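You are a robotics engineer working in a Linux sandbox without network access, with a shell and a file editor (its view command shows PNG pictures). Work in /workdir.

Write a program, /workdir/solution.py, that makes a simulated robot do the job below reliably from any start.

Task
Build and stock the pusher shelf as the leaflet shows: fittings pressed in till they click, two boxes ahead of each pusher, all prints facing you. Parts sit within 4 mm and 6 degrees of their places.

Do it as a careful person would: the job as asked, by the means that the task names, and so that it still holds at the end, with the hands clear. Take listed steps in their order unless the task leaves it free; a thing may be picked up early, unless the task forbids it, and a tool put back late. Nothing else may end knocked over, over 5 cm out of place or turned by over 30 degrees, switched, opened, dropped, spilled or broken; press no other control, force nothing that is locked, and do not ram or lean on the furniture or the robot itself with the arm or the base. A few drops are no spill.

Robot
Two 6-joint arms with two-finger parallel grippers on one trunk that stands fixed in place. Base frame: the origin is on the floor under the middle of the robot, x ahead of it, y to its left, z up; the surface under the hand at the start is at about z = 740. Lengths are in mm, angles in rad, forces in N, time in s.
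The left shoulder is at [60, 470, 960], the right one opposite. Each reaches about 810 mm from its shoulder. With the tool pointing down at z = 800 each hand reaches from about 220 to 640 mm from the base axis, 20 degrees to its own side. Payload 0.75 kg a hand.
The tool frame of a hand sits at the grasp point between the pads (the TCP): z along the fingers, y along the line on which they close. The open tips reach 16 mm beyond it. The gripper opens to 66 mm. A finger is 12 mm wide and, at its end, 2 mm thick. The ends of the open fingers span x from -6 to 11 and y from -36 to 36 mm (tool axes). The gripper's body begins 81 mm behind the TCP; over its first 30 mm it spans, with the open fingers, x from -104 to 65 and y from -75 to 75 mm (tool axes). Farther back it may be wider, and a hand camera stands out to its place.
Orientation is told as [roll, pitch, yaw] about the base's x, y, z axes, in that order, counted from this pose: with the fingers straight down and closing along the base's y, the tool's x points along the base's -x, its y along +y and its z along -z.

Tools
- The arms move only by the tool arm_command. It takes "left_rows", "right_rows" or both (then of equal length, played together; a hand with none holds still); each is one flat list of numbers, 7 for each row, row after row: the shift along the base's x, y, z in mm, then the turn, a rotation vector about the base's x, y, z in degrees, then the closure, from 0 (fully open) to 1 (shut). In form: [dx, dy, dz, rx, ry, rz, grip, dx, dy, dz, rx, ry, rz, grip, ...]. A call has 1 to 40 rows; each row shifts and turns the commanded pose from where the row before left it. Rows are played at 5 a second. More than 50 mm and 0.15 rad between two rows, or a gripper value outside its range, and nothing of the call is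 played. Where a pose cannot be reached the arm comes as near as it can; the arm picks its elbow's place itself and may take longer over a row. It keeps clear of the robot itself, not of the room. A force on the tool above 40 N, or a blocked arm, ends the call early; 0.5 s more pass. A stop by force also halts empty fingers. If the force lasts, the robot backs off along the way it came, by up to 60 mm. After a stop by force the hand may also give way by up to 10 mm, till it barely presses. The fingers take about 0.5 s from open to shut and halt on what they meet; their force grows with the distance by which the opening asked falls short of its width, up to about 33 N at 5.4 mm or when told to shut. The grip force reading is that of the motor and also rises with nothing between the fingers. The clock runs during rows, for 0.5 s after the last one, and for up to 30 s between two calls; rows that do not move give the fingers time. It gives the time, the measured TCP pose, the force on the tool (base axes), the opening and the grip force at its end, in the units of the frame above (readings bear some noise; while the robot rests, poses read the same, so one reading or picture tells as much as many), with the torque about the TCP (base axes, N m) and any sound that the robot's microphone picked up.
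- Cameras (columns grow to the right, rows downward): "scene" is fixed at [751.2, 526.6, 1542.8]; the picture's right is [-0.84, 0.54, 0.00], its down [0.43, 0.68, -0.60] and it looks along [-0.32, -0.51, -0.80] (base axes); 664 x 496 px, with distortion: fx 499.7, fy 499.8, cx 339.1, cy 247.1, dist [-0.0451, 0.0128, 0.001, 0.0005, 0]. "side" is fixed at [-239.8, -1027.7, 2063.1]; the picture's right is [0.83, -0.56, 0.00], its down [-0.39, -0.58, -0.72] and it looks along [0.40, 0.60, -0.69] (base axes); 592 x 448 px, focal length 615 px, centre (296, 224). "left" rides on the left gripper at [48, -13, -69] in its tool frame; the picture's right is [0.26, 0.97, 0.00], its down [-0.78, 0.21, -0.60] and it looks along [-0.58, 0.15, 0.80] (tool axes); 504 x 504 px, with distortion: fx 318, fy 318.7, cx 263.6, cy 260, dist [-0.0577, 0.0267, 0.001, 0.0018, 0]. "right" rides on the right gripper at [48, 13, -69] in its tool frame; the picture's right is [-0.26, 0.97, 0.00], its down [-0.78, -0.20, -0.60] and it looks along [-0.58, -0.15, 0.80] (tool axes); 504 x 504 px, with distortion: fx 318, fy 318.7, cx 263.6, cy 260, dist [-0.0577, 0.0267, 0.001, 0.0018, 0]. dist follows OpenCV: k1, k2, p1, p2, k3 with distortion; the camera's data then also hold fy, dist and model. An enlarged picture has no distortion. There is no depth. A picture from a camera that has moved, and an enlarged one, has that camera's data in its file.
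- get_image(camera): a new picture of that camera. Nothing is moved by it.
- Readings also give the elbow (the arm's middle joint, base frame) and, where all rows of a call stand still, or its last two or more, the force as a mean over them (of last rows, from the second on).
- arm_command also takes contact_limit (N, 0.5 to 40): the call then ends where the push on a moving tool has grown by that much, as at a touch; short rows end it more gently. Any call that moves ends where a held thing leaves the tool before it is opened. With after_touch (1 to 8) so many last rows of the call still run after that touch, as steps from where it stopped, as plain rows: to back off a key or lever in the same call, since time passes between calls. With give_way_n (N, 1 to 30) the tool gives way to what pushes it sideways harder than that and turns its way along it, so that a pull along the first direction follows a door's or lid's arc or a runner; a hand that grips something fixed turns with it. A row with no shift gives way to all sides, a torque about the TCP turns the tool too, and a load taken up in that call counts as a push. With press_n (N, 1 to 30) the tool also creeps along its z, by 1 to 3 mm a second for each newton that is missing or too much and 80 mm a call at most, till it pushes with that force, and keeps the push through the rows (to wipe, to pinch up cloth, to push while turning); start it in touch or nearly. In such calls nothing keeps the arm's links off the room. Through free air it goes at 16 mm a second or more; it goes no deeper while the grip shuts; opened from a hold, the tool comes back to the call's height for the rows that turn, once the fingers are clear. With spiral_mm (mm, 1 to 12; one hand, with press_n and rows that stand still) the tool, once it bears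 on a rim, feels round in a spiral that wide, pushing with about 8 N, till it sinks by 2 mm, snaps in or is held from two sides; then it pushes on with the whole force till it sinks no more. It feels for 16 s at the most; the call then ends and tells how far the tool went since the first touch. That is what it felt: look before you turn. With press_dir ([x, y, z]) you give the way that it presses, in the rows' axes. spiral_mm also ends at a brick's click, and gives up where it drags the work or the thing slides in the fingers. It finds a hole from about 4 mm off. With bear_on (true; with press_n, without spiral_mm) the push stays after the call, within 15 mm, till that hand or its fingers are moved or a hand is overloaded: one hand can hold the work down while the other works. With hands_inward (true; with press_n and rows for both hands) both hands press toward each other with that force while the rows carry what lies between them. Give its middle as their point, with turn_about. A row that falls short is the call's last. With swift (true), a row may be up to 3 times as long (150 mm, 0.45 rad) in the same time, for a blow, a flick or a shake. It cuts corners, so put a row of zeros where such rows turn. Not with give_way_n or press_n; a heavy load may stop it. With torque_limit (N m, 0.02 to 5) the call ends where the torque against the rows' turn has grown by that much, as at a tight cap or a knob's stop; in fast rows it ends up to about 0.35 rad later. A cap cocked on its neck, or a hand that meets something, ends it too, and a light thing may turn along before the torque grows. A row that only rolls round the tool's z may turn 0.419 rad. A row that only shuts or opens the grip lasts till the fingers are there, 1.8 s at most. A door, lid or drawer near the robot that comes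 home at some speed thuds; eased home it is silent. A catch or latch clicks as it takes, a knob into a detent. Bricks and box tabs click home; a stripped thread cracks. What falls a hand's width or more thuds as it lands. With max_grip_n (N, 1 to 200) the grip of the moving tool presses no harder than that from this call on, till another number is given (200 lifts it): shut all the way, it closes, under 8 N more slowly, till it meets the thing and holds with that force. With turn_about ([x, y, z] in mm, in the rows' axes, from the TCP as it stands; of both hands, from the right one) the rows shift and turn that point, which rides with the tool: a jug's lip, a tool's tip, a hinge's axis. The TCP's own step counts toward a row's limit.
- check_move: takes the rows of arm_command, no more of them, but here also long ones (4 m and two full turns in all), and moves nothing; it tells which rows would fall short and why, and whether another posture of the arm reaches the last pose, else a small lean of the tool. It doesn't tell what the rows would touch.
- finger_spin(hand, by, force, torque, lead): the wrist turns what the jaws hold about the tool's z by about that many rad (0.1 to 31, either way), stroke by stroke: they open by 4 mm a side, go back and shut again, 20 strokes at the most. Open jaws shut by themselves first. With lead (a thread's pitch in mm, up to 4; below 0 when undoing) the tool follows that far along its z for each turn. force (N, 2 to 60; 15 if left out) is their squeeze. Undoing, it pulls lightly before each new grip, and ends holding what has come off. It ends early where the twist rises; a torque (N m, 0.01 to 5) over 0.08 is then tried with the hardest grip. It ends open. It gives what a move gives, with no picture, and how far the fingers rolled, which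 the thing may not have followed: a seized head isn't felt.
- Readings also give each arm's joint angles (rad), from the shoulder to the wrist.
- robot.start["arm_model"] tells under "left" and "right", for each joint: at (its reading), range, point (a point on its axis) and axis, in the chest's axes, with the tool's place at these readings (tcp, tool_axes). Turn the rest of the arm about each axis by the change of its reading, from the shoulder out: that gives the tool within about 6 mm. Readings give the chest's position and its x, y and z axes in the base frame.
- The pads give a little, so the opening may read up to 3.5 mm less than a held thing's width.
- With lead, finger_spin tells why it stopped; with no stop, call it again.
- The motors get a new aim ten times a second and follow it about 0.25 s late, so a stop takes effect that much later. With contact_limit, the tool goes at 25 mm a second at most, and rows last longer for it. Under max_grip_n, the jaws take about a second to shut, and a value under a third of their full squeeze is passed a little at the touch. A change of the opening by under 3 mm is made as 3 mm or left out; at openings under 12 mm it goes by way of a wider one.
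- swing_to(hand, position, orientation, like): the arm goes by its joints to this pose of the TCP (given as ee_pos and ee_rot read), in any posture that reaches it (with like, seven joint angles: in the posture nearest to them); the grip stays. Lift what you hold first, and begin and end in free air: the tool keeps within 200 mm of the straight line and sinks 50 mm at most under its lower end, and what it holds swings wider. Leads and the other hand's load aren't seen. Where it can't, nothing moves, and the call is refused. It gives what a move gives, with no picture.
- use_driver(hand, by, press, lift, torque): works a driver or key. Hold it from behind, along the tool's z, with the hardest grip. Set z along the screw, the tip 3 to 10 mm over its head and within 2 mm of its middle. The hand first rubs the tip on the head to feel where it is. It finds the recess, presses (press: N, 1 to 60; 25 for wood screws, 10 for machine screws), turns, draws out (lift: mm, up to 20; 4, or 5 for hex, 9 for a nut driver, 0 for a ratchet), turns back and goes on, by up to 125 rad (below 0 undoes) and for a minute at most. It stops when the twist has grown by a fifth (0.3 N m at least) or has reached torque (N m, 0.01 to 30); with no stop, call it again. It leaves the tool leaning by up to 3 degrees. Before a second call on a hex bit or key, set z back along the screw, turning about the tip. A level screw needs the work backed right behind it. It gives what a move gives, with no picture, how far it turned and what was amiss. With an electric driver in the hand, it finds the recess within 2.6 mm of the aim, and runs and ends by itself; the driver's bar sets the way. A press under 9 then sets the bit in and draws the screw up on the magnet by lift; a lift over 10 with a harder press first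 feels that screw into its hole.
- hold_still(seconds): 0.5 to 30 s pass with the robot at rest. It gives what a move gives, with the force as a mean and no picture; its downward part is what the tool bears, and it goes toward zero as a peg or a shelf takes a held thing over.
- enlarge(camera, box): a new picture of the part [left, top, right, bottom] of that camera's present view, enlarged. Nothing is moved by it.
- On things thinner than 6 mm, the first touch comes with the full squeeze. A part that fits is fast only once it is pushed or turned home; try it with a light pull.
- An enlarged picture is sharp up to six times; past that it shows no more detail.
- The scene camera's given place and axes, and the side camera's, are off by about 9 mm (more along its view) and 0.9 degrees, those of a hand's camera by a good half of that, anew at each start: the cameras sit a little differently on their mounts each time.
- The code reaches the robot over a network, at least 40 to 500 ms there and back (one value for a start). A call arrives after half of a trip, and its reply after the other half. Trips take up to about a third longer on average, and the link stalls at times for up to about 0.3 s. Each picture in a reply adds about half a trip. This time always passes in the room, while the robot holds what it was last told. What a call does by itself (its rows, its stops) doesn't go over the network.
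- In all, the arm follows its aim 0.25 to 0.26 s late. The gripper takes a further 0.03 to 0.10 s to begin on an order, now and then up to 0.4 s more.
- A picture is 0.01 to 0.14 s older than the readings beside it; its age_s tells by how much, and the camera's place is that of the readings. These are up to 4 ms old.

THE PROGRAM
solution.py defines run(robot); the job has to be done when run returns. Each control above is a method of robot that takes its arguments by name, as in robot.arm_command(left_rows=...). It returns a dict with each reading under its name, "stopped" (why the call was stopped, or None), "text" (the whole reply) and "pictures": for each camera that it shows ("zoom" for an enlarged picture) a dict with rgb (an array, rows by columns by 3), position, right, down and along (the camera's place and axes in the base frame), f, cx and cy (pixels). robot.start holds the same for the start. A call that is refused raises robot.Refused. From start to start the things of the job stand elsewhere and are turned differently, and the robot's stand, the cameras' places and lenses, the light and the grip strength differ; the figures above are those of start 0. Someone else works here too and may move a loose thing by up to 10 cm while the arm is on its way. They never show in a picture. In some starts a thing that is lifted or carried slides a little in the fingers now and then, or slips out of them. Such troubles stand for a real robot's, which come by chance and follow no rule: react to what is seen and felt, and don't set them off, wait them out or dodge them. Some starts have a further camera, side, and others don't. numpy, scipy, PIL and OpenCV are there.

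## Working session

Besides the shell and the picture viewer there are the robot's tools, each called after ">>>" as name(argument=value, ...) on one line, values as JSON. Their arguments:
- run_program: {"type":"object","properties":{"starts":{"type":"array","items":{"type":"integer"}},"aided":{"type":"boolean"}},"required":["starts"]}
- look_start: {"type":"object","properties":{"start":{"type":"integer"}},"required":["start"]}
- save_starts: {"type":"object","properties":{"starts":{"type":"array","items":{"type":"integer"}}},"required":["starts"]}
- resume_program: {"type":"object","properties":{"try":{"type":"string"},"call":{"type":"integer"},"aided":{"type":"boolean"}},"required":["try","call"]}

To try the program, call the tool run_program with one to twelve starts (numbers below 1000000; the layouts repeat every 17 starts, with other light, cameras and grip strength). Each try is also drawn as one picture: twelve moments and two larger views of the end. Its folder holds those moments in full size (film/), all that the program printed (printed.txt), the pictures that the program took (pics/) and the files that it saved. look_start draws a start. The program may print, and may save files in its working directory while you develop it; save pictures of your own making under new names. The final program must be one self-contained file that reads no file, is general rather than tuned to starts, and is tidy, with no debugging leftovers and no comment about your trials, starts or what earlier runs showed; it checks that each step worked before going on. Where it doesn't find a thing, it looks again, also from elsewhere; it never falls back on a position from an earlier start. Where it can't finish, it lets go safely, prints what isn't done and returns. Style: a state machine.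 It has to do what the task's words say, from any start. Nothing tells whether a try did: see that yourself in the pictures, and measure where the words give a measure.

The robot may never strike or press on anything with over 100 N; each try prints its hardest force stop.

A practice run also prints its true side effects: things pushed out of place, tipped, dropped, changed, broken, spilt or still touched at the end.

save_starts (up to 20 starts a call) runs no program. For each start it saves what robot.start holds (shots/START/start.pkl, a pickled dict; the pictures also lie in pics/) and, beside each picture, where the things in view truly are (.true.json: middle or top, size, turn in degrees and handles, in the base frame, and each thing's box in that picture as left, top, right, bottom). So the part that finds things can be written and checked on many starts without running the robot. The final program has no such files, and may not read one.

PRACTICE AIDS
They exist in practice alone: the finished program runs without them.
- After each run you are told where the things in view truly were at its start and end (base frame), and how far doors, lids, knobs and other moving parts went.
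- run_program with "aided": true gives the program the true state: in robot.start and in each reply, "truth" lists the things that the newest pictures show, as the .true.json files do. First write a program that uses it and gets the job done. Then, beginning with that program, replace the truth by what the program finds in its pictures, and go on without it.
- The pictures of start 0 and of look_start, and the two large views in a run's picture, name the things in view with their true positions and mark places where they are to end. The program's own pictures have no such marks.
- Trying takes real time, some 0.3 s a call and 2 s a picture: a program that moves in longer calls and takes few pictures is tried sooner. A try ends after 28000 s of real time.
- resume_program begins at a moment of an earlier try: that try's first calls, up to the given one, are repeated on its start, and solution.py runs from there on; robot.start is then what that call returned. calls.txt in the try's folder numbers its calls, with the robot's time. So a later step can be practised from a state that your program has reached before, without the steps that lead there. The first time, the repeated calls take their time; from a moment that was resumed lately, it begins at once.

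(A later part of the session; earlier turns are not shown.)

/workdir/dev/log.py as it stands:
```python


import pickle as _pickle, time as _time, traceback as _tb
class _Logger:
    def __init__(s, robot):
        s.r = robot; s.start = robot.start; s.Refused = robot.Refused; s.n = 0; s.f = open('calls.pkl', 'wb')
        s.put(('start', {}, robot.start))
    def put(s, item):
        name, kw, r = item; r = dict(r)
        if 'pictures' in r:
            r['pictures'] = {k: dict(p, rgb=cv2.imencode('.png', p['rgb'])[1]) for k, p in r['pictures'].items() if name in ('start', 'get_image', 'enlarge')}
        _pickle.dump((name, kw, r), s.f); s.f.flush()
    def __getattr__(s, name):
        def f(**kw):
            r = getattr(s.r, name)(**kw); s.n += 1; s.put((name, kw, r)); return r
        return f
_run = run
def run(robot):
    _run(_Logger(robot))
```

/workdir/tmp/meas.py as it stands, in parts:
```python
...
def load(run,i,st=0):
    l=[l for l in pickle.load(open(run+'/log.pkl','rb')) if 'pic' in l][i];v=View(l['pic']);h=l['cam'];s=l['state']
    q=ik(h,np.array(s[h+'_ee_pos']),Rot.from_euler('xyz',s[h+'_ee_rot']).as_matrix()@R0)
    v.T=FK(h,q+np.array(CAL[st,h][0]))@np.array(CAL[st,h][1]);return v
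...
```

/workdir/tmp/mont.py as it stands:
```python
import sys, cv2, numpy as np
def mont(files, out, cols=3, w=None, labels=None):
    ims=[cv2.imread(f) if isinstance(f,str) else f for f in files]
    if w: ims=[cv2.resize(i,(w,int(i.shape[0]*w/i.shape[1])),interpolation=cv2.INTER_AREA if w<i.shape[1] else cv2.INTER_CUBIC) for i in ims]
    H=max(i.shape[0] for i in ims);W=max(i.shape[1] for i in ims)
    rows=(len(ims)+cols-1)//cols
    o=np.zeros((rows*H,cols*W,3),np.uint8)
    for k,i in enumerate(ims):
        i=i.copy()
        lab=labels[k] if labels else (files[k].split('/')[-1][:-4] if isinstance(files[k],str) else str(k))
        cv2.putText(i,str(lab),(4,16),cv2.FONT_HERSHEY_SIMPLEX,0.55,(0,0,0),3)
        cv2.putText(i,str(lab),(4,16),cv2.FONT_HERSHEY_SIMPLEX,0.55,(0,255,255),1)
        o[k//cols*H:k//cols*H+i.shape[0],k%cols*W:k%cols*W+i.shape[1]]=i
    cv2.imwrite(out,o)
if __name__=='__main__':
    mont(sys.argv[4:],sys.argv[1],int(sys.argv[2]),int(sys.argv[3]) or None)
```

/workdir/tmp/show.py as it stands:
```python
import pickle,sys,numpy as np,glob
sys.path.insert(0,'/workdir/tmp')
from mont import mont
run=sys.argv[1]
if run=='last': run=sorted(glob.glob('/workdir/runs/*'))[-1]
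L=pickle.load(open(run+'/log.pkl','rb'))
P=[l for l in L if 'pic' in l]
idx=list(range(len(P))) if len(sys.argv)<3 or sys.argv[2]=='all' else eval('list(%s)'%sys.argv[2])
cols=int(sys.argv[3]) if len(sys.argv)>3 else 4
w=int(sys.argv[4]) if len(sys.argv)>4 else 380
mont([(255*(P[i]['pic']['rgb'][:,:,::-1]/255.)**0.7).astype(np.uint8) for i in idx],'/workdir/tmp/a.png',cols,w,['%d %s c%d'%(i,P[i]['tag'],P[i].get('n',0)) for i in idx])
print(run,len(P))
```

>>> run_program(starts=[0,1,2,3,4,5,6,7,8])

```text
start 0: the program ran to its end; ended at 65 s after 45 calls; force stops 0; side effects: none; picture: runs/039_start0/film.png
truly, at the start (base frame, mm): pusher shelf deck middle [493.0, -25.0, 748.0], turned -90.0 degrees; eye cream box middle [364.0, 176.0, 781.0], turned -174.0 degrees; eye cream box middle [455.0, -206.0, 781.0], turned -36.0 degrees; neck cream box middle [609.0, 360.0, 781.0], turned 85.0 degrees; neck cream box middle [392.0, -316.0, 781.0], turned 159.0 degrees; hand cream box middle [335.0, 313.0, 781.0], turned 103.0 degrees; hand cream box middle [294.0, -343.0, 781.0], turned -167.0 degrees; price strip middle [288.0, -48.0, 764.0], turned -84.0 degrees; lane divider middle [557.0, 194.0, 745.0], turned 132.0 degrees; lane divider middle [629.0, 57.0, 745.0], turned -3.0 degrees; lane divider middle [411.0, 274.0, 745.0], turned 162.0 degrees; lane divider middle [533.0, 292.0, 762.0], turned -86.0 degrees; front fence middle [328.0, -44.0, 771.0], turned -84.0 degrees; pusher track middle [585.0, -178.0, 750.0], turned 97.0 degrees; pusher track middle [570.0, -254.0, 750.0], turned -96.0 degrees; pusher track middle [498.0, -364.0, 751.0], turned -155.0 degrees
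truly, at the end (base frame, mm): pusher shelf deck middle [493.0, -25.0, 748.0], turned -90.0 degrees; eye cream box middle [364.0, 176.0, 781.0], turned -174.0 degrees; eye cream box middle [455.0, -206.0, 781.0], turned -36.0 degrees; neck cream box middle [609.0, 360.0, 781.0], turned 85.0 degrees; neck cream box middle [392.0, -316.0, 781.0], turned 159.0 degrees; hand cream box middle [335.0, 313.0, 781.0], turned 103.0 degrees; hand cream box middle [294.0, -343.0, 781.0], turned -167.0 degrees; price strip middle [288.0, -48.0, 764.0], turned -84.0 degrees; lane divider middle [557.0, 194.0, 745.0], turned 132.0 degrees; lane divider middle [629.0, 57.0, 745.0], turned -3.0 degrees; lane divider middle [411.0, 274.0, 745.0], turned 162.0 degrees; lane divider middle [533.0, 292.0, 762.0], turned -86.0 degrees; front fence middle [328.0, -44.0, 771.0], turned -84.0 degrees; pusher track middle [585.0, -178.0, 750.0], turned 97.0 degrees; pusher track middle [570.0, -254.0, 750.0], turned -96.0 degrees; pusher track middle [498.0, -364.0, 751.0], turned -155.0 degrees

start 1: the program ran to its end; ended at 62 s after 45 calls; force stops 0; side effects: none; picture: runs/039_start1/film.png
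truly, at the start (base frame, mm): pusher shelf deck middle [503.0, 118.0, 748.0], turned -88.0 degrees; eye cream box middle [415.0, 391.0, 781.0], turned 82.0 degrees; eye cream box middle [410.0, -163.0, 781.0], turned 177.0 degrees; neck cream box middle [308.0, 331.0, 781.0], turned 152.0 degrees; neck cream box middle [291.0, -79.0, 781.0], turned -126.0 degrees; hand cream box middle [626.0, 361.0, 781.0], turned 167.0 degrees; hand cream box middle [398.0, -114.0, 781.0], turned 2.0 degrees; price strip middle [331.0, 148.0, 764.0], turned -92.0 degrees; lane divider middle [597.0, 297.0, 762.0], turned -91.0 degrees; lane divider middle [644.0, 133.0, 745.0], turned 4.0 degrees; lane divider middle [636.0, 480.0, 745.0], turned 80.0 degrees; lane divider middle [318.0, 461.0, 745.0], turned 54.0 degrees; front fence middle [371.0, 146.0, 771.0], turned -92.0 degrees; pusher track middle [534.0, -51.0, 750.0], turned -98.0 degrees; pusher track middle [586.0, -121.0, 750.0], turned 84.0 degrees; pusher track middle [567.0, -235.0, 751.0], turned -126.0 degrees
truly, at the end (base frame, mm): pusher shelf deck middle [503.0, 118.0, 748.0], turned -88.0 degrees; eye cream box middle [415.0, 391.0, 781.0], turned 82.0 degrees; eye cream box middle [410.0, -163.0, 781.0], turned 177.0 degrees; neck cream box middle [308.0, 331.0, 781.0], turned 152.0 degrees; neck cream box middle [291.0, -79.0, 781.0], turned -126.0 degrees; hand cream box middle [626.0, 361.0, 781.0], turned 167.0 degrees; hand cream box middle [398.0, -114.0, 781.0], turned 2.0 degrees; price strip middle [331.0, 148.0, 764.0], turned -92.0 degrees; lane divider middle [597.0, 297.0, 762.0], turned -91.0 degrees; lane divider middle [644.0, 133.0, 745.0], turned 4.0 degrees; lane divider middle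 [636.0, 480.0, 745.0], turned 80.0 degrees; lane divider middle [318.0, 461.0, 745.0], turned 54.0 degrees; front fence middle [371.0, 146.0, 771.0], turned -92.0 degrees; pusher track middle [534.0, -51.0, 750.0], turned -98.0 degrees; pusher track middle [586.0, -121.0, 750.0], turned 84.0 degrees; pusher track middle [567.0, -235.0, 751.0], turned -126.0 degrees

start 2: the program ran to its end; ended at 66 s after 45 calls; force stops 0; side effects: none; picture: runs/039_start2/film.png
truly, at the start (base frame, mm): pusher shelf deck middle [564.0, -88.0, 748.0], turned -179.0 degrees; eye cream box middle [689.0, 229.0, 781.0], turned 90.0 degrees; eye cream box middle [490.0, -354.0, 781.0], turned 37.0 degrees; neck cream box middle [329.0, 235.0, 781.0], turned -15.0 degrees; neck cream box middle [366.0, -291.0, 781.0], turned -84.0 degrees; hand cream box middle [431.0, 305.0, 781.0], turned 48.0 degrees; hand cream box middle [304.0, -256.0, 781.0], turned 12.0 degrees; price strip middle [347.0, -53.0, 764.0], turned -96.0 degrees; lane divider middle [598.0, 121.0, 762.0], turned -97.0 degrees; lane divider middle [345.0, 141.0, 745.0], turned 87.0 degrees; lane divider middle [628.0, 76.0, 762.0], turned -92.0 degrees; lane divider middle [473.0, 214.0, 762.0], turned -88.0 degrees; front fence middle [387.0, -57.0, 771.0], turned -96.0 degrees; pusher track middle [375.0, -406.0, 750.0], turned -64.0 degrees; pusher track middle [518.0, -258.0, 750.0], turned 124.0 degrees; pusher track middle [652.0, -305.0, 750.0], turned 18.0 degrees
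truly, at the end (base frame, mm): pusher shelf deck middle [564.0, -88.0, 748.0], turned -179.0 degrees; eye cream box middle [689.0, 229.0, 781.0], turned 90.0 degrees; eye cream box middle [490.0, -354.0, 781.0], turned 37.0 degrees; neck cream box middle [329.0, 235.0, 781.0], turned -15.0 degrees; neck cream box middle [366.0, -291.0, 781.0], turned -84.0 degrees; hand cream box middle [431.0, 305.0, 781.0], turned 48.0 degrees; hand cream box middle [304.0, -256.0, 781.0], turned 12.0 degrees; price strip middle [347.0, -53.0, 764.0], turned -96.0 degrees; lane divider middle [598.0, 121.0, 762.0], turned -97.0 degrees; lane divider middle [345.0, 141.0, 745.0], turned 87.0 degrees; lane divider middle [628.0, 76.0, 762.0], turned -92.0 degrees; lane divider middle [473.0, 214.0, 762.0], turned -88.0 degrees; front fence middle [387.0, -57.0, 771.0], turned -96.0 degrees; pusher track middle [375.0, -406.0, 750.0], turned -64.0 degrees; pusher track middle [518.0, -258.0, 750.0], turned 124.0 degrees; pusher track middle [652.0, -305.0, 750.0], turned 18.0 degrees

start 3: the program ran to its end; ended at 56 s after 45 calls; force stops 0; side effects: none; picture: runs/039_start3/film.png
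truly, at the start (base frame, mm): pusher shelf deck middle [551.0, 65.0, 748.0], turned -159.0 degrees; eye cream box middle [345.0, 322.0, 781.0], turned 14.0 degrees; eye cream box middle [269.0, -154.0, 781.0], turned 86.0 degrees; neck cream box middle [277.0, 317.0, 781.0], turned -56.0 degrees; neck cream box middle [318.0, -169.0, 781.0], turned 103.0 degrees; hand cream box middle [282.0, 235.0, 781.0], turned 168.0 degrees; hand cream box middle [270.0, -21.0, 781.0], turned -78.0 degrees; price strip middle [321.0, 55.0, 764.0], turned -90.0 degrees; lane divider middle [570.0, 233.0, 745.0], turned -87.0 degrees; lane divider middle [580.0, 380.0, 745.0], turned 103.0 degrees; lane divider middle [531.0, 287.0, 762.0], turned -90.0 degrees; lane divider middle [455.0, 318.0, 747.0], turned -96.0 degrees; front fence middle [361.0, 55.0, 771.0], turned -90.0 degrees; pusher track middle [497.0, -149.0, 750.0], turned 89.0 degrees; pusher track middle [593.0, -333.0, 751.0], turned 177.0 degrees; pusher track middle [457.0, -327.0, 750.0], turned 97.0 degrees
truly, at the end (base frame, mm): pusher shelf deck middle [551.0, 65.0, 748.0], turned -159.0 degrees; eye cream box middle [345.0, 322.0, 781.0], turned 14.0 degrees; eye cream box middle [269.0, -154.0, 781.0], turned 86.0 degrees; neck cream box middle [277.0, 317.0, 781.0], turned -56.0 degrees; neck cream box middle [318.0, -169.0, 781.0], turned 103.0 degrees; hand cream box middle [282.0, 235.0, 781.0], turned 168.0 degrees; hand cream box middle [270.0, -21.0, 781.0], turned -78.0 degrees; price strip middle [321.0, 55.0, 764.0], turned -90.0 degrees; lane divider middle [570.0, 233.0, 745.0], turned -87.0 degrees; lane divider middle [580.0, 380.0, 745.0], turned 103.0 degrees; lane divider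 middle [531.0, 287.0, 762.0], turned -90.0 degrees; lane divider middle [455.0, 318.0, 747.0], turned -96.0 degrees; front fence middle [361.0, 55.0, 771.0], turned -90.0 degrees; pusher track middle [497.0, -149.0, 750.0], turned 89.0 degrees; pusher track middle [593.0, -333.0, 751.0], turned 177.0 degrees; pusher track middle [457.0, -327.0, 750.0], turned 97.0 degrees

start 4: the program ran to its end; ended at 62 s after 45 calls; force stops 0; side effects: none; picture: runs/039_start4/film.png
truly, at the start (base frame, mm): pusher shelf deck middle [564.0, -68.0, 748.0], turned -93.0 degrees; eye cream box middle [314.0, 235.0, 781.0], turned 94.0 degrees; eye cream box middle [295.0, -350.0, 781.0], turned 99.0 degrees; neck cream box middle [438.0, 301.0, 781.0], turned -83.0 degrees; neck cream box middle [367.0, -356.0, 781.0], turned 80.0 degrees; hand cream box middle [518.0, 307.0, 781.0], turned 13.0 degrees; hand cream box middle [328.0, -230.0, 781.0], turned 49.0 degrees; price strip middle [364.0, -16.0, 764.0], turned -83.0 degrees; lane divider middle [408.0, 187.0, 745.0], turned 6.0 degrees; lane divider middle [561.0, 117.0, 762.0], turned -77.0 degrees; lane divider middle [636.0, 254.0, 745.0], turned -2.0 degrees; lane divider middle [525.0, 216.0, 762.0], turned -95.0 degrees; front fence middle [404.0, -11.0, 771.0], turned -83.0 degrees; pusher track middle [495.0, -227.0, 750.0], turned -91.0 degrees; pusher track middle [633.0, -321.0, 750.0], turned 135.0 degrees; pusher track middle [465.0, -427.0, 751.0], turned 160.0 degrees
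truly, at the end (base frame, mm): pusher shelf deck middle [564.0, -68.0, 748.0], turned -93.0 degrees; eye cream box middle [314.0, 235.0, 781.0], turned 94.0 degrees; eye cream box middle [295.0, -350.0, 781.0], turned 99.0 degrees; neck cream box middle [438.0, 301.0, 781.0], turned -83.0 degrees; neck cream box middle [367.0, -356.0, 781.0], turned 80.0 degrees; hand cream box middle [518.0, 307.0, 781.0], turned 13.0 degrees; hand cream box middle [328.0, -230.0, 781.0], turned 49.0 degrees; price strip middle [364.0, -16.0, 764.0], turned -83.0 degrees; lane divider middle [408.0, 187.0, 745.0], turned 6.0 degrees; lane divider middle [561.0, 117.0, 762.0], turned -77.0 degrees; lane divider middle [636.0, 254.0, 745.0], turned -2.0 degrees; lane divider middle [525.0, 216.0, 762.0], turned -95.0 degrees; front fence middle [404.0, -11.0, 771.0], turned -83.0 degrees; pusher track middle [495.0, -227.0, 750.0], turned -91.0 degrees; pusher track middle [633.0, -321.0, 750.0], turned 135.0 degrees; pusher track middle [465.0, -427.0, 751.0], turned 160.0 degrees

start 5: the program ran to its end; ended at 67 s after 45 calls; force stops 0; side effects: none; picture: runs/039_start5/film.png
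truly, at the start (base frame, mm): pusher shelf deck middle [584.0, 56.0, 748.0], turned -88.0 degrees; eye cream box middle [406.0, 319.0, 781.0], turned -19.0 degrees; eye cream box middle [438.0, -94.0, 781.0], turned -5.0 degrees; neck cream box middle [772.0, 390.0, 781.0], turned -71.0 degrees; neck cream box middle [414.0, -194.0, 781.0], turned 5.0 degrees; hand cream box middle [317.0, 232.0, 781.0], turned -101.0 degrees; hand cream box middle [401.0, -279.0, 781.0], turned -153.0 degrees; price strip middle [394.0, 131.0, 764.0], turned -96.0 degrees; lane divider middle [630.0, 243.0, 745.0], turned -99.0 degrees; lane divider middle [571.0, 367.0, 745.0], turned 18.0 degrees; lane divider middle [439.0, 440.0, 745.0], turned -68.0 degrees; lane divider middle [324.0, 392.0, 745.0], turned -175.0 degrees; front fence middle [434.0, 127.0, 771.0], turned -96.0 degrees; pusher track middle [598.0, -103.0, 750.0], turned -95.0 degrees; pusher track middle [552.0, -171.0, 750.0], turned -87.0 degrees; pusher track middle [571.0, -254.0, 750.0], turned 61.0 degrees
truly, at the end (base frame, mm): pusher shelf deck middle [584.0, 56.0, 748.0], turned -88.0 degrees; eye cream box middle [406.0, 319.0, 781.0], turned -19.0 degrees; eye cream box middle [438.0, -94.0, 781.0], turned -5.0 degrees; neck cream box middle [772.0, 390.0, 781.0], turned -71.0 degrees; neck cream box middle [414.0, -194.0, 781.0], turned 5.0 degrees; hand cream box middle [317.0, 232.0, 781.0], turned -101.0 degrees; hand cream box middle [401.0, -279.0, 781.0], turned -153.0 degrees; price strip middle [394.0, 131.0, 764.0], turned -96.0 degrees; lane divider middle [630.0, 243.0, 745.0], turned -99.0 degrees; lane divider middle [571.0, 367.0, 745.0], turned 18.0 degrees; lane divider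 middle [439.0, 440.0, 745.0], turned -68.0 degrees; lane divider middle [324.0, 392.0, 745.0], turned -175.0 degrees; front fence middle [434.0, 127.0, 771.0], turned -96.0 degrees; pusher track middle [598.0, -103.0, 750.0], turned -95.0 degrees; pusher track middle [552.0, -171.0, 750.0], turned -87.0 degrees; pusher track middle [571.0, -254.0, 750.0], turned 61.0 degrees

start 6: the program ran to its end; ended at 55 s after 45 calls; force stops 0; side effects: none; picture: runs/039_start6/film.png
truly, at the start (base frame, mm): pusher shelf deck middle [560.0, 14.0, 748.0], turned -88.0 degrees; eye cream box middle [300.0, 296.0, 781.0], turned -141.0 degrees; eye cream box middle [420.0, -205.0, 781.0], turned -93.0 degrees; neck cream box middle [411.0, 285.0, 781.0], turned -31.0 degrees; neck cream box middle [377.0, -276.0, 781.0], turned 145.0 degrees; hand cream box middle [554.0, 402.0, 781.0], turned -21.0 degrees; hand cream box middle [323.0, -190.0, 781.0], turned 148.0 degrees; price strip middle [295.0, 102.0, 764.0], turned -81.0 degrees; lane divider middle [625.0, 241.0, 745.0], turned 1.0 degrees; lane divider middle [463.0, 217.0, 762.0], turned -86.0 degrees; lane divider middle [423.0, 59.0, 745.0], turned 176.0 degrees; lane divider middle [425.0, 353.0, 762.0], turned -89.0 degrees; front fence middle [334.0, 108.0, 771.0], turned -81.0 degrees; pusher track middle [584.0, -155.0, 750.0], turned -86.0 degrees; pusher track middle [548.0, -224.0, 750.0], turned -86.0 degrees; pusher track middle [491.0, -323.0, 751.0], turned 42.0 degrees
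truly, at the end (base frame, mm): pusher shelf deck middle [560.0, 14.0, 748.0], turned -88.0 degrees; eye cream box middle [300.0, 296.0, 781.0], turned -141.0 degrees; eye cream box middle [420.0, -205.0, 781.0], turned -93.0 degrees; neck cream box middle [411.0, 285.0, 781.0], turned -31.0 degrees; neck cream box middle [377.0, -276.0, 781.0], turned 145.0 degrees; hand cream box middle [554.0, 402.0, 781.0], turned -21.0 degrees; hand cream box middle [323.0, -190.0, 781.0], turned 148.0 degrees; price strip middle [295.0, 102.0, 764.0], turned -81.0 degrees; lane divider middle [625.0, 241.0, 745.0], turned 1.0 degrees; lane divider middle [463.0, 217.0, 762.0], turned -86.0 degrees; lane divider middle [423.0, 59.0, 745.0], turned 176.0 degrees; lane divider middle [425.0, 353.0, 762.0], turned -89.0 degrees; front fence middle [334.0, 108.0, 771.0], turned -81.0 degrees; pusher track middle [584.0, -155.0, 750.0], turned -86.0 degrees; pusher track middle [548.0, -224.0, 750.0], turned -86.0 degrees; pusher track middle [491.0, -323.0, 751.0], turned 42.0 degrees

start 7: the program ran to its end; ended at 53 s after 45 calls; force stops 0; side effects: none; picture: runs/039_start7/film.png
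truly, at the start (base frame, mm): pusher shelf deck middle [478.0, 80.0, 748.0], turned 4.0 degrees; eye cream box middle [410.0, 450.0, 781.0], turned -64.0 degrees; eye cream box middle [276.0, -151.0, 781.0], turned 98.0 degrees; neck cream box middle [280.0, 468.0, 781.0], turned 57.0 degrees; neck cream box middle [361.0, -172.0, 781.0], turned 148.0 degrees; hand cream box middle [314.0, 269.0, 781.0], turned -69.0 degrees; hand cream box middle [322.0, -290.0, 781.0], turned 179.0 degrees; price strip middle [267.0, 105.0, 764.0], turned -90.0 degrees; lane divider middle [599.0, 441.0, 745.0], turned 89.0 degrees; lane divider middle [418.0, 300.0, 745.0], turned -154.0 degrees; lane divider middle [274.0, 352.0, 745.0], turned -84.0 degrees; lane divider middle [565.0, 328.0, 745.0], turned -153.0 degrees; front fence middle [307.0, 105.0, 771.0], turned -90.0 degrees; pusher track middle [421.0, -85.0, 750.0], turned -70.0 degrees; pusher track middle [474.0, -162.0, 750.0], turned -90.0 degrees; pusher track middle [527.0, -215.0, 750.0], turned -88.0 degrees
truly, at the end (base frame, mm): pusher shelf deck middle [478.0, 80.0, 748.0], turned 4.0 degrees; eye cream box middle [410.0, 450.0, 781.0], turned -64.0 degrees; eye cream box middle [276.0, -151.0, 781.0], turned 98.0 degrees; neck cream box middle [280.0, 468.0, 781.0], turned 57.0 degrees; neck cream box middle [361.0, -172.0, 781.0], turned 148.0 degrees; hand cream box middle [314.0, 269.0, 781.0], turned -69.0 degrees; hand cream box middle [322.0, -290.0, 781.0], turned 179.0 degrees; price strip middle [267.0, 105.0, 764.0], turned -90.0 degrees; lane divider middle [599.0, 441.0, 745.0], turned 89.0 degrees; lane divider middle [418.0, 300.0, 745.0], turned -154.0 degrees; lane divider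 middle [274.0, 352.0, 745.0], turned -84.0 degrees; lane divider middle [565.0, 328.0, 745.0], turned -153.0 degrees; front fence middle [307.0, 105.0, 771.0], turned -90.0 degrees; pusher track middle [421.0, -85.0, 750.0], turned -70.0 degrees; pusher track middle [474.0, -162.0, 750.0], turned -90.0 degrees; pusher track middle [527.0, -215.0, 750.0], turned -88.0 degrees

start 8: the program ran to its end; ended at 67 s after 45 calls; force stops 0; side effects: none; picture: runs/039_start8/film.png
truly, at the start (base frame, mm): pusher shelf deck middle [586.0, 67.0, 748.0], turned -3.0 degrees; eye cream box middle [377.0, 329.0, 781.0], turned 76.0 degrees; eye cream box middle [371.0, -177.0, 781.0], turned -115.0 degrees; neck cream box middle [319.0, 56.0, 781.0], turned -77.0 degrees; neck cream box middle [442.0, -197.0, 781.0], turned -106.0 degrees; hand cream box middle [376.0, 251.0, 781.0], turned -39.0 degrees; hand cream box middle [461.0, -287.0, 781.0], turned 60.0 degrees; price strip middle [370.0, 93.0, 764.0], turned -89.0 degrees; lane divider middle [513.0, 262.0, 745.0], turned 28.0 degrees; lane divider middle [684.0, 275.0, 745.0], turned 87.0 degrees; lane divider middle [495.0, 446.0, 745.0], turned -88.0 degrees; lane divider middle [670.0, 377.0, 762.0], turned -73.0 degrees; front fence middle [410.0, 94.0, 771.0], turned -89.0 degrees; pusher track middle [567.0, -102.0, 750.0], turned 86.0 degrees; pusher track middle [573.0, -166.0, 750.0], turned -84.0 degrees; pusher track middle [562.0, -281.0, 751.0], turned -25.0 degrees
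truly, at the end (base frame, mm): pusher shelf deck middle [586.0, 67.0, 748.0], turned -3.0 degrees; eye cream box middle [377.0, 329.0, 781.0], turned 76.0 degrees; eye cream box middle [371.0, -177.0, 781.0], turned -115.0 degrees; neck cream box middle [319.0, 56.0, 781.0], turned -77.0 degrees; neck cream box middle [442.0, -197.0, 781.0], turned -106.0 degrees; hand cream box middle [376.0, 251.0, 781.0], turned -39.0 degrees; hand cream box middle [461.0, -287.0, 781.0], turned 60.0 degrees; price strip middle [370.0, 93.0, 764.0], turned -89.0 degrees; lane divider middle [513.0, 262.0, 745.0], turned 28.0 degrees; lane divider middle [684.0, 275.0, 745.0], turned 87.0 degrees; lane divider middle [495.0, 446.0, 745.0], turned -88.0 degrees; lane divider middle [670.0, 377.0, 762.0], turned -73.0 degrees; front fence middle [410.0, 94.0, 771.0], turned -89.0 degrees; pusher track middle [567.0, -102.0, 750.0], turned 86.0 degrees; pusher track middle [573.0, -166.0, 750.0], turned -84.0 degrees; pusher track middle [562.0, -281.0, 751.0], turned -25.0 degrees
```

```bash
cd /workdir
cat > dev/lib.py <<'EOF'
import sys,pickle,glob,json,os,time
sys.path.insert(0,'/workdir/tmp')
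from mont import mont
for _f in sorted(glob.glob('/workdir/src/*.py')): exec(compile(open(_f).read(),_f,'exec'))
np.set_printoptions(suppress=True,precision=2,linewidth=170)
def calls(run):
    if not os.path.isdir(run): run=sorted(glob.glob(f'/workdir/runs/*{run}'))[-1]
    f=open(run+'/calls.pkl','rb');out=[]
    while True:
        try: n,kw,r=pickle.load(f)
        except Exception: return out
        for p in r.get('pictures',{}).values(): p['rgb']=cv2.imdecode(p['rgb'],1)
        out.append((n,kw,r))
def bgr(rgb,g=0.75): return (255*(rgb[:,:,::-1]/255.)**g).astype(np.uint8)
def truths(st):
    out={}
    for f in glob.glob(f'/workdir/shots/{st}/pics/*.true.json'):
        for t in json.load(open(f))['things']: out[t['name'],tuple(t['centre'])]=t
    return list(out.values())
EOF
python3 - <<'EOF'
exec(open('/workdir/dev/lib.py').read())
C=calls('039_start5');P=[(i,kw['camera'],r['pictures'][kw['camera']]['rgb']) for i,(n,kw,r) in enumerate(C) if n=='get_image']
P=P[2:9]+P[11:18]+P[:1]
mont([bgr(p[2]) for p in P],'/workdir/tmp/a.png',5,380,[f'{p[0]} {p[1]}' for p in P])
EOF
```

```text
(no output)
```

View /workdir/tmp/a.png

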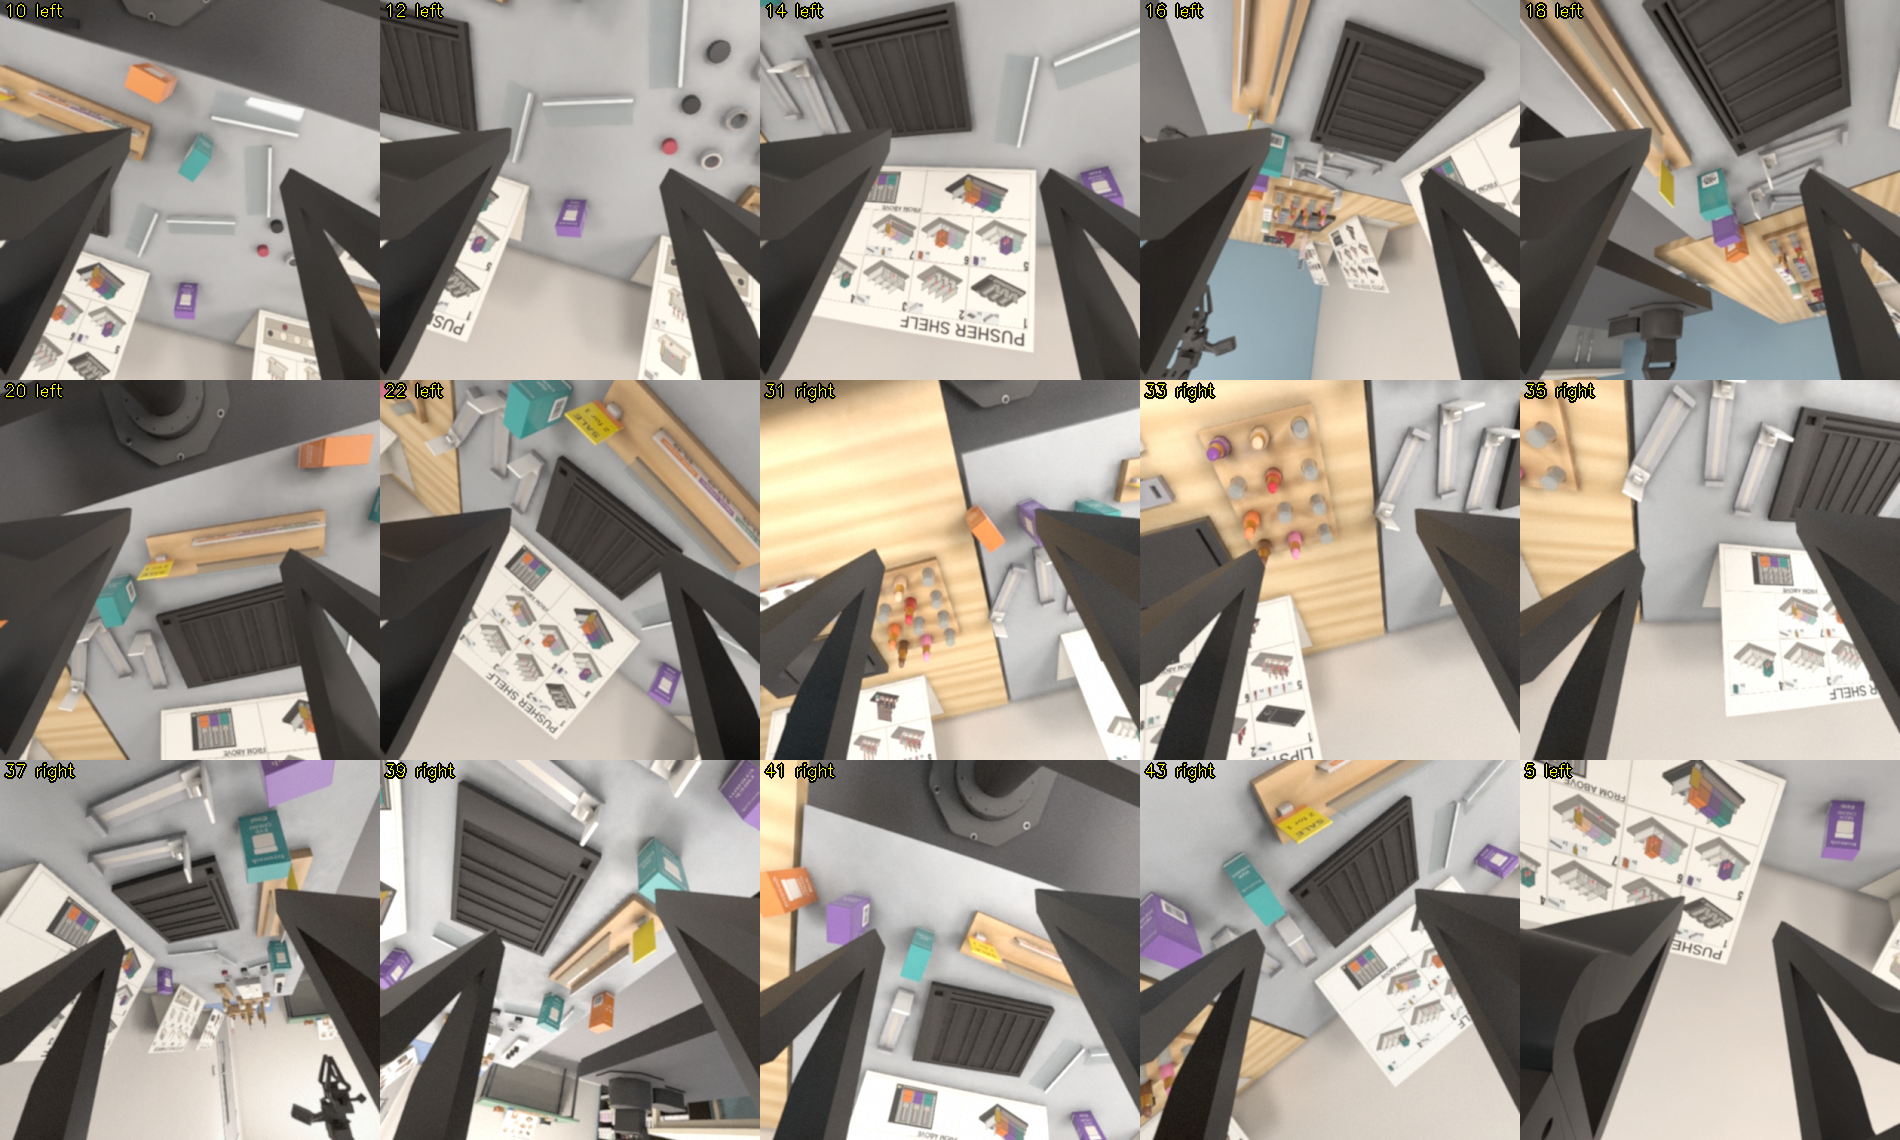

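```bash
cd /workdir; python3 tmp/show.py runs/004_start0 "range(26,38)" 6 300; cp tmp/a.png tmp/b.png;  python3 tmp/show.py runs/025_start0 all 6 300
```

```text
runs/025_start0 4Traceback (most recent call last):
  File "/workdir/tmp/show.py", line 11, in <module>
    mont([(255*(P[i]['pic']['rgb'][:,:,::-1]/255.)**0.7).astype(np.uint8) for i in idx],'/workdir/tmp/a.png',cols,w,['%d %s c%d'%(i,P[i]['tag'],P[i].get('n',0)) for i in idx])
                ~^^^
IndexError: list index out of range
```

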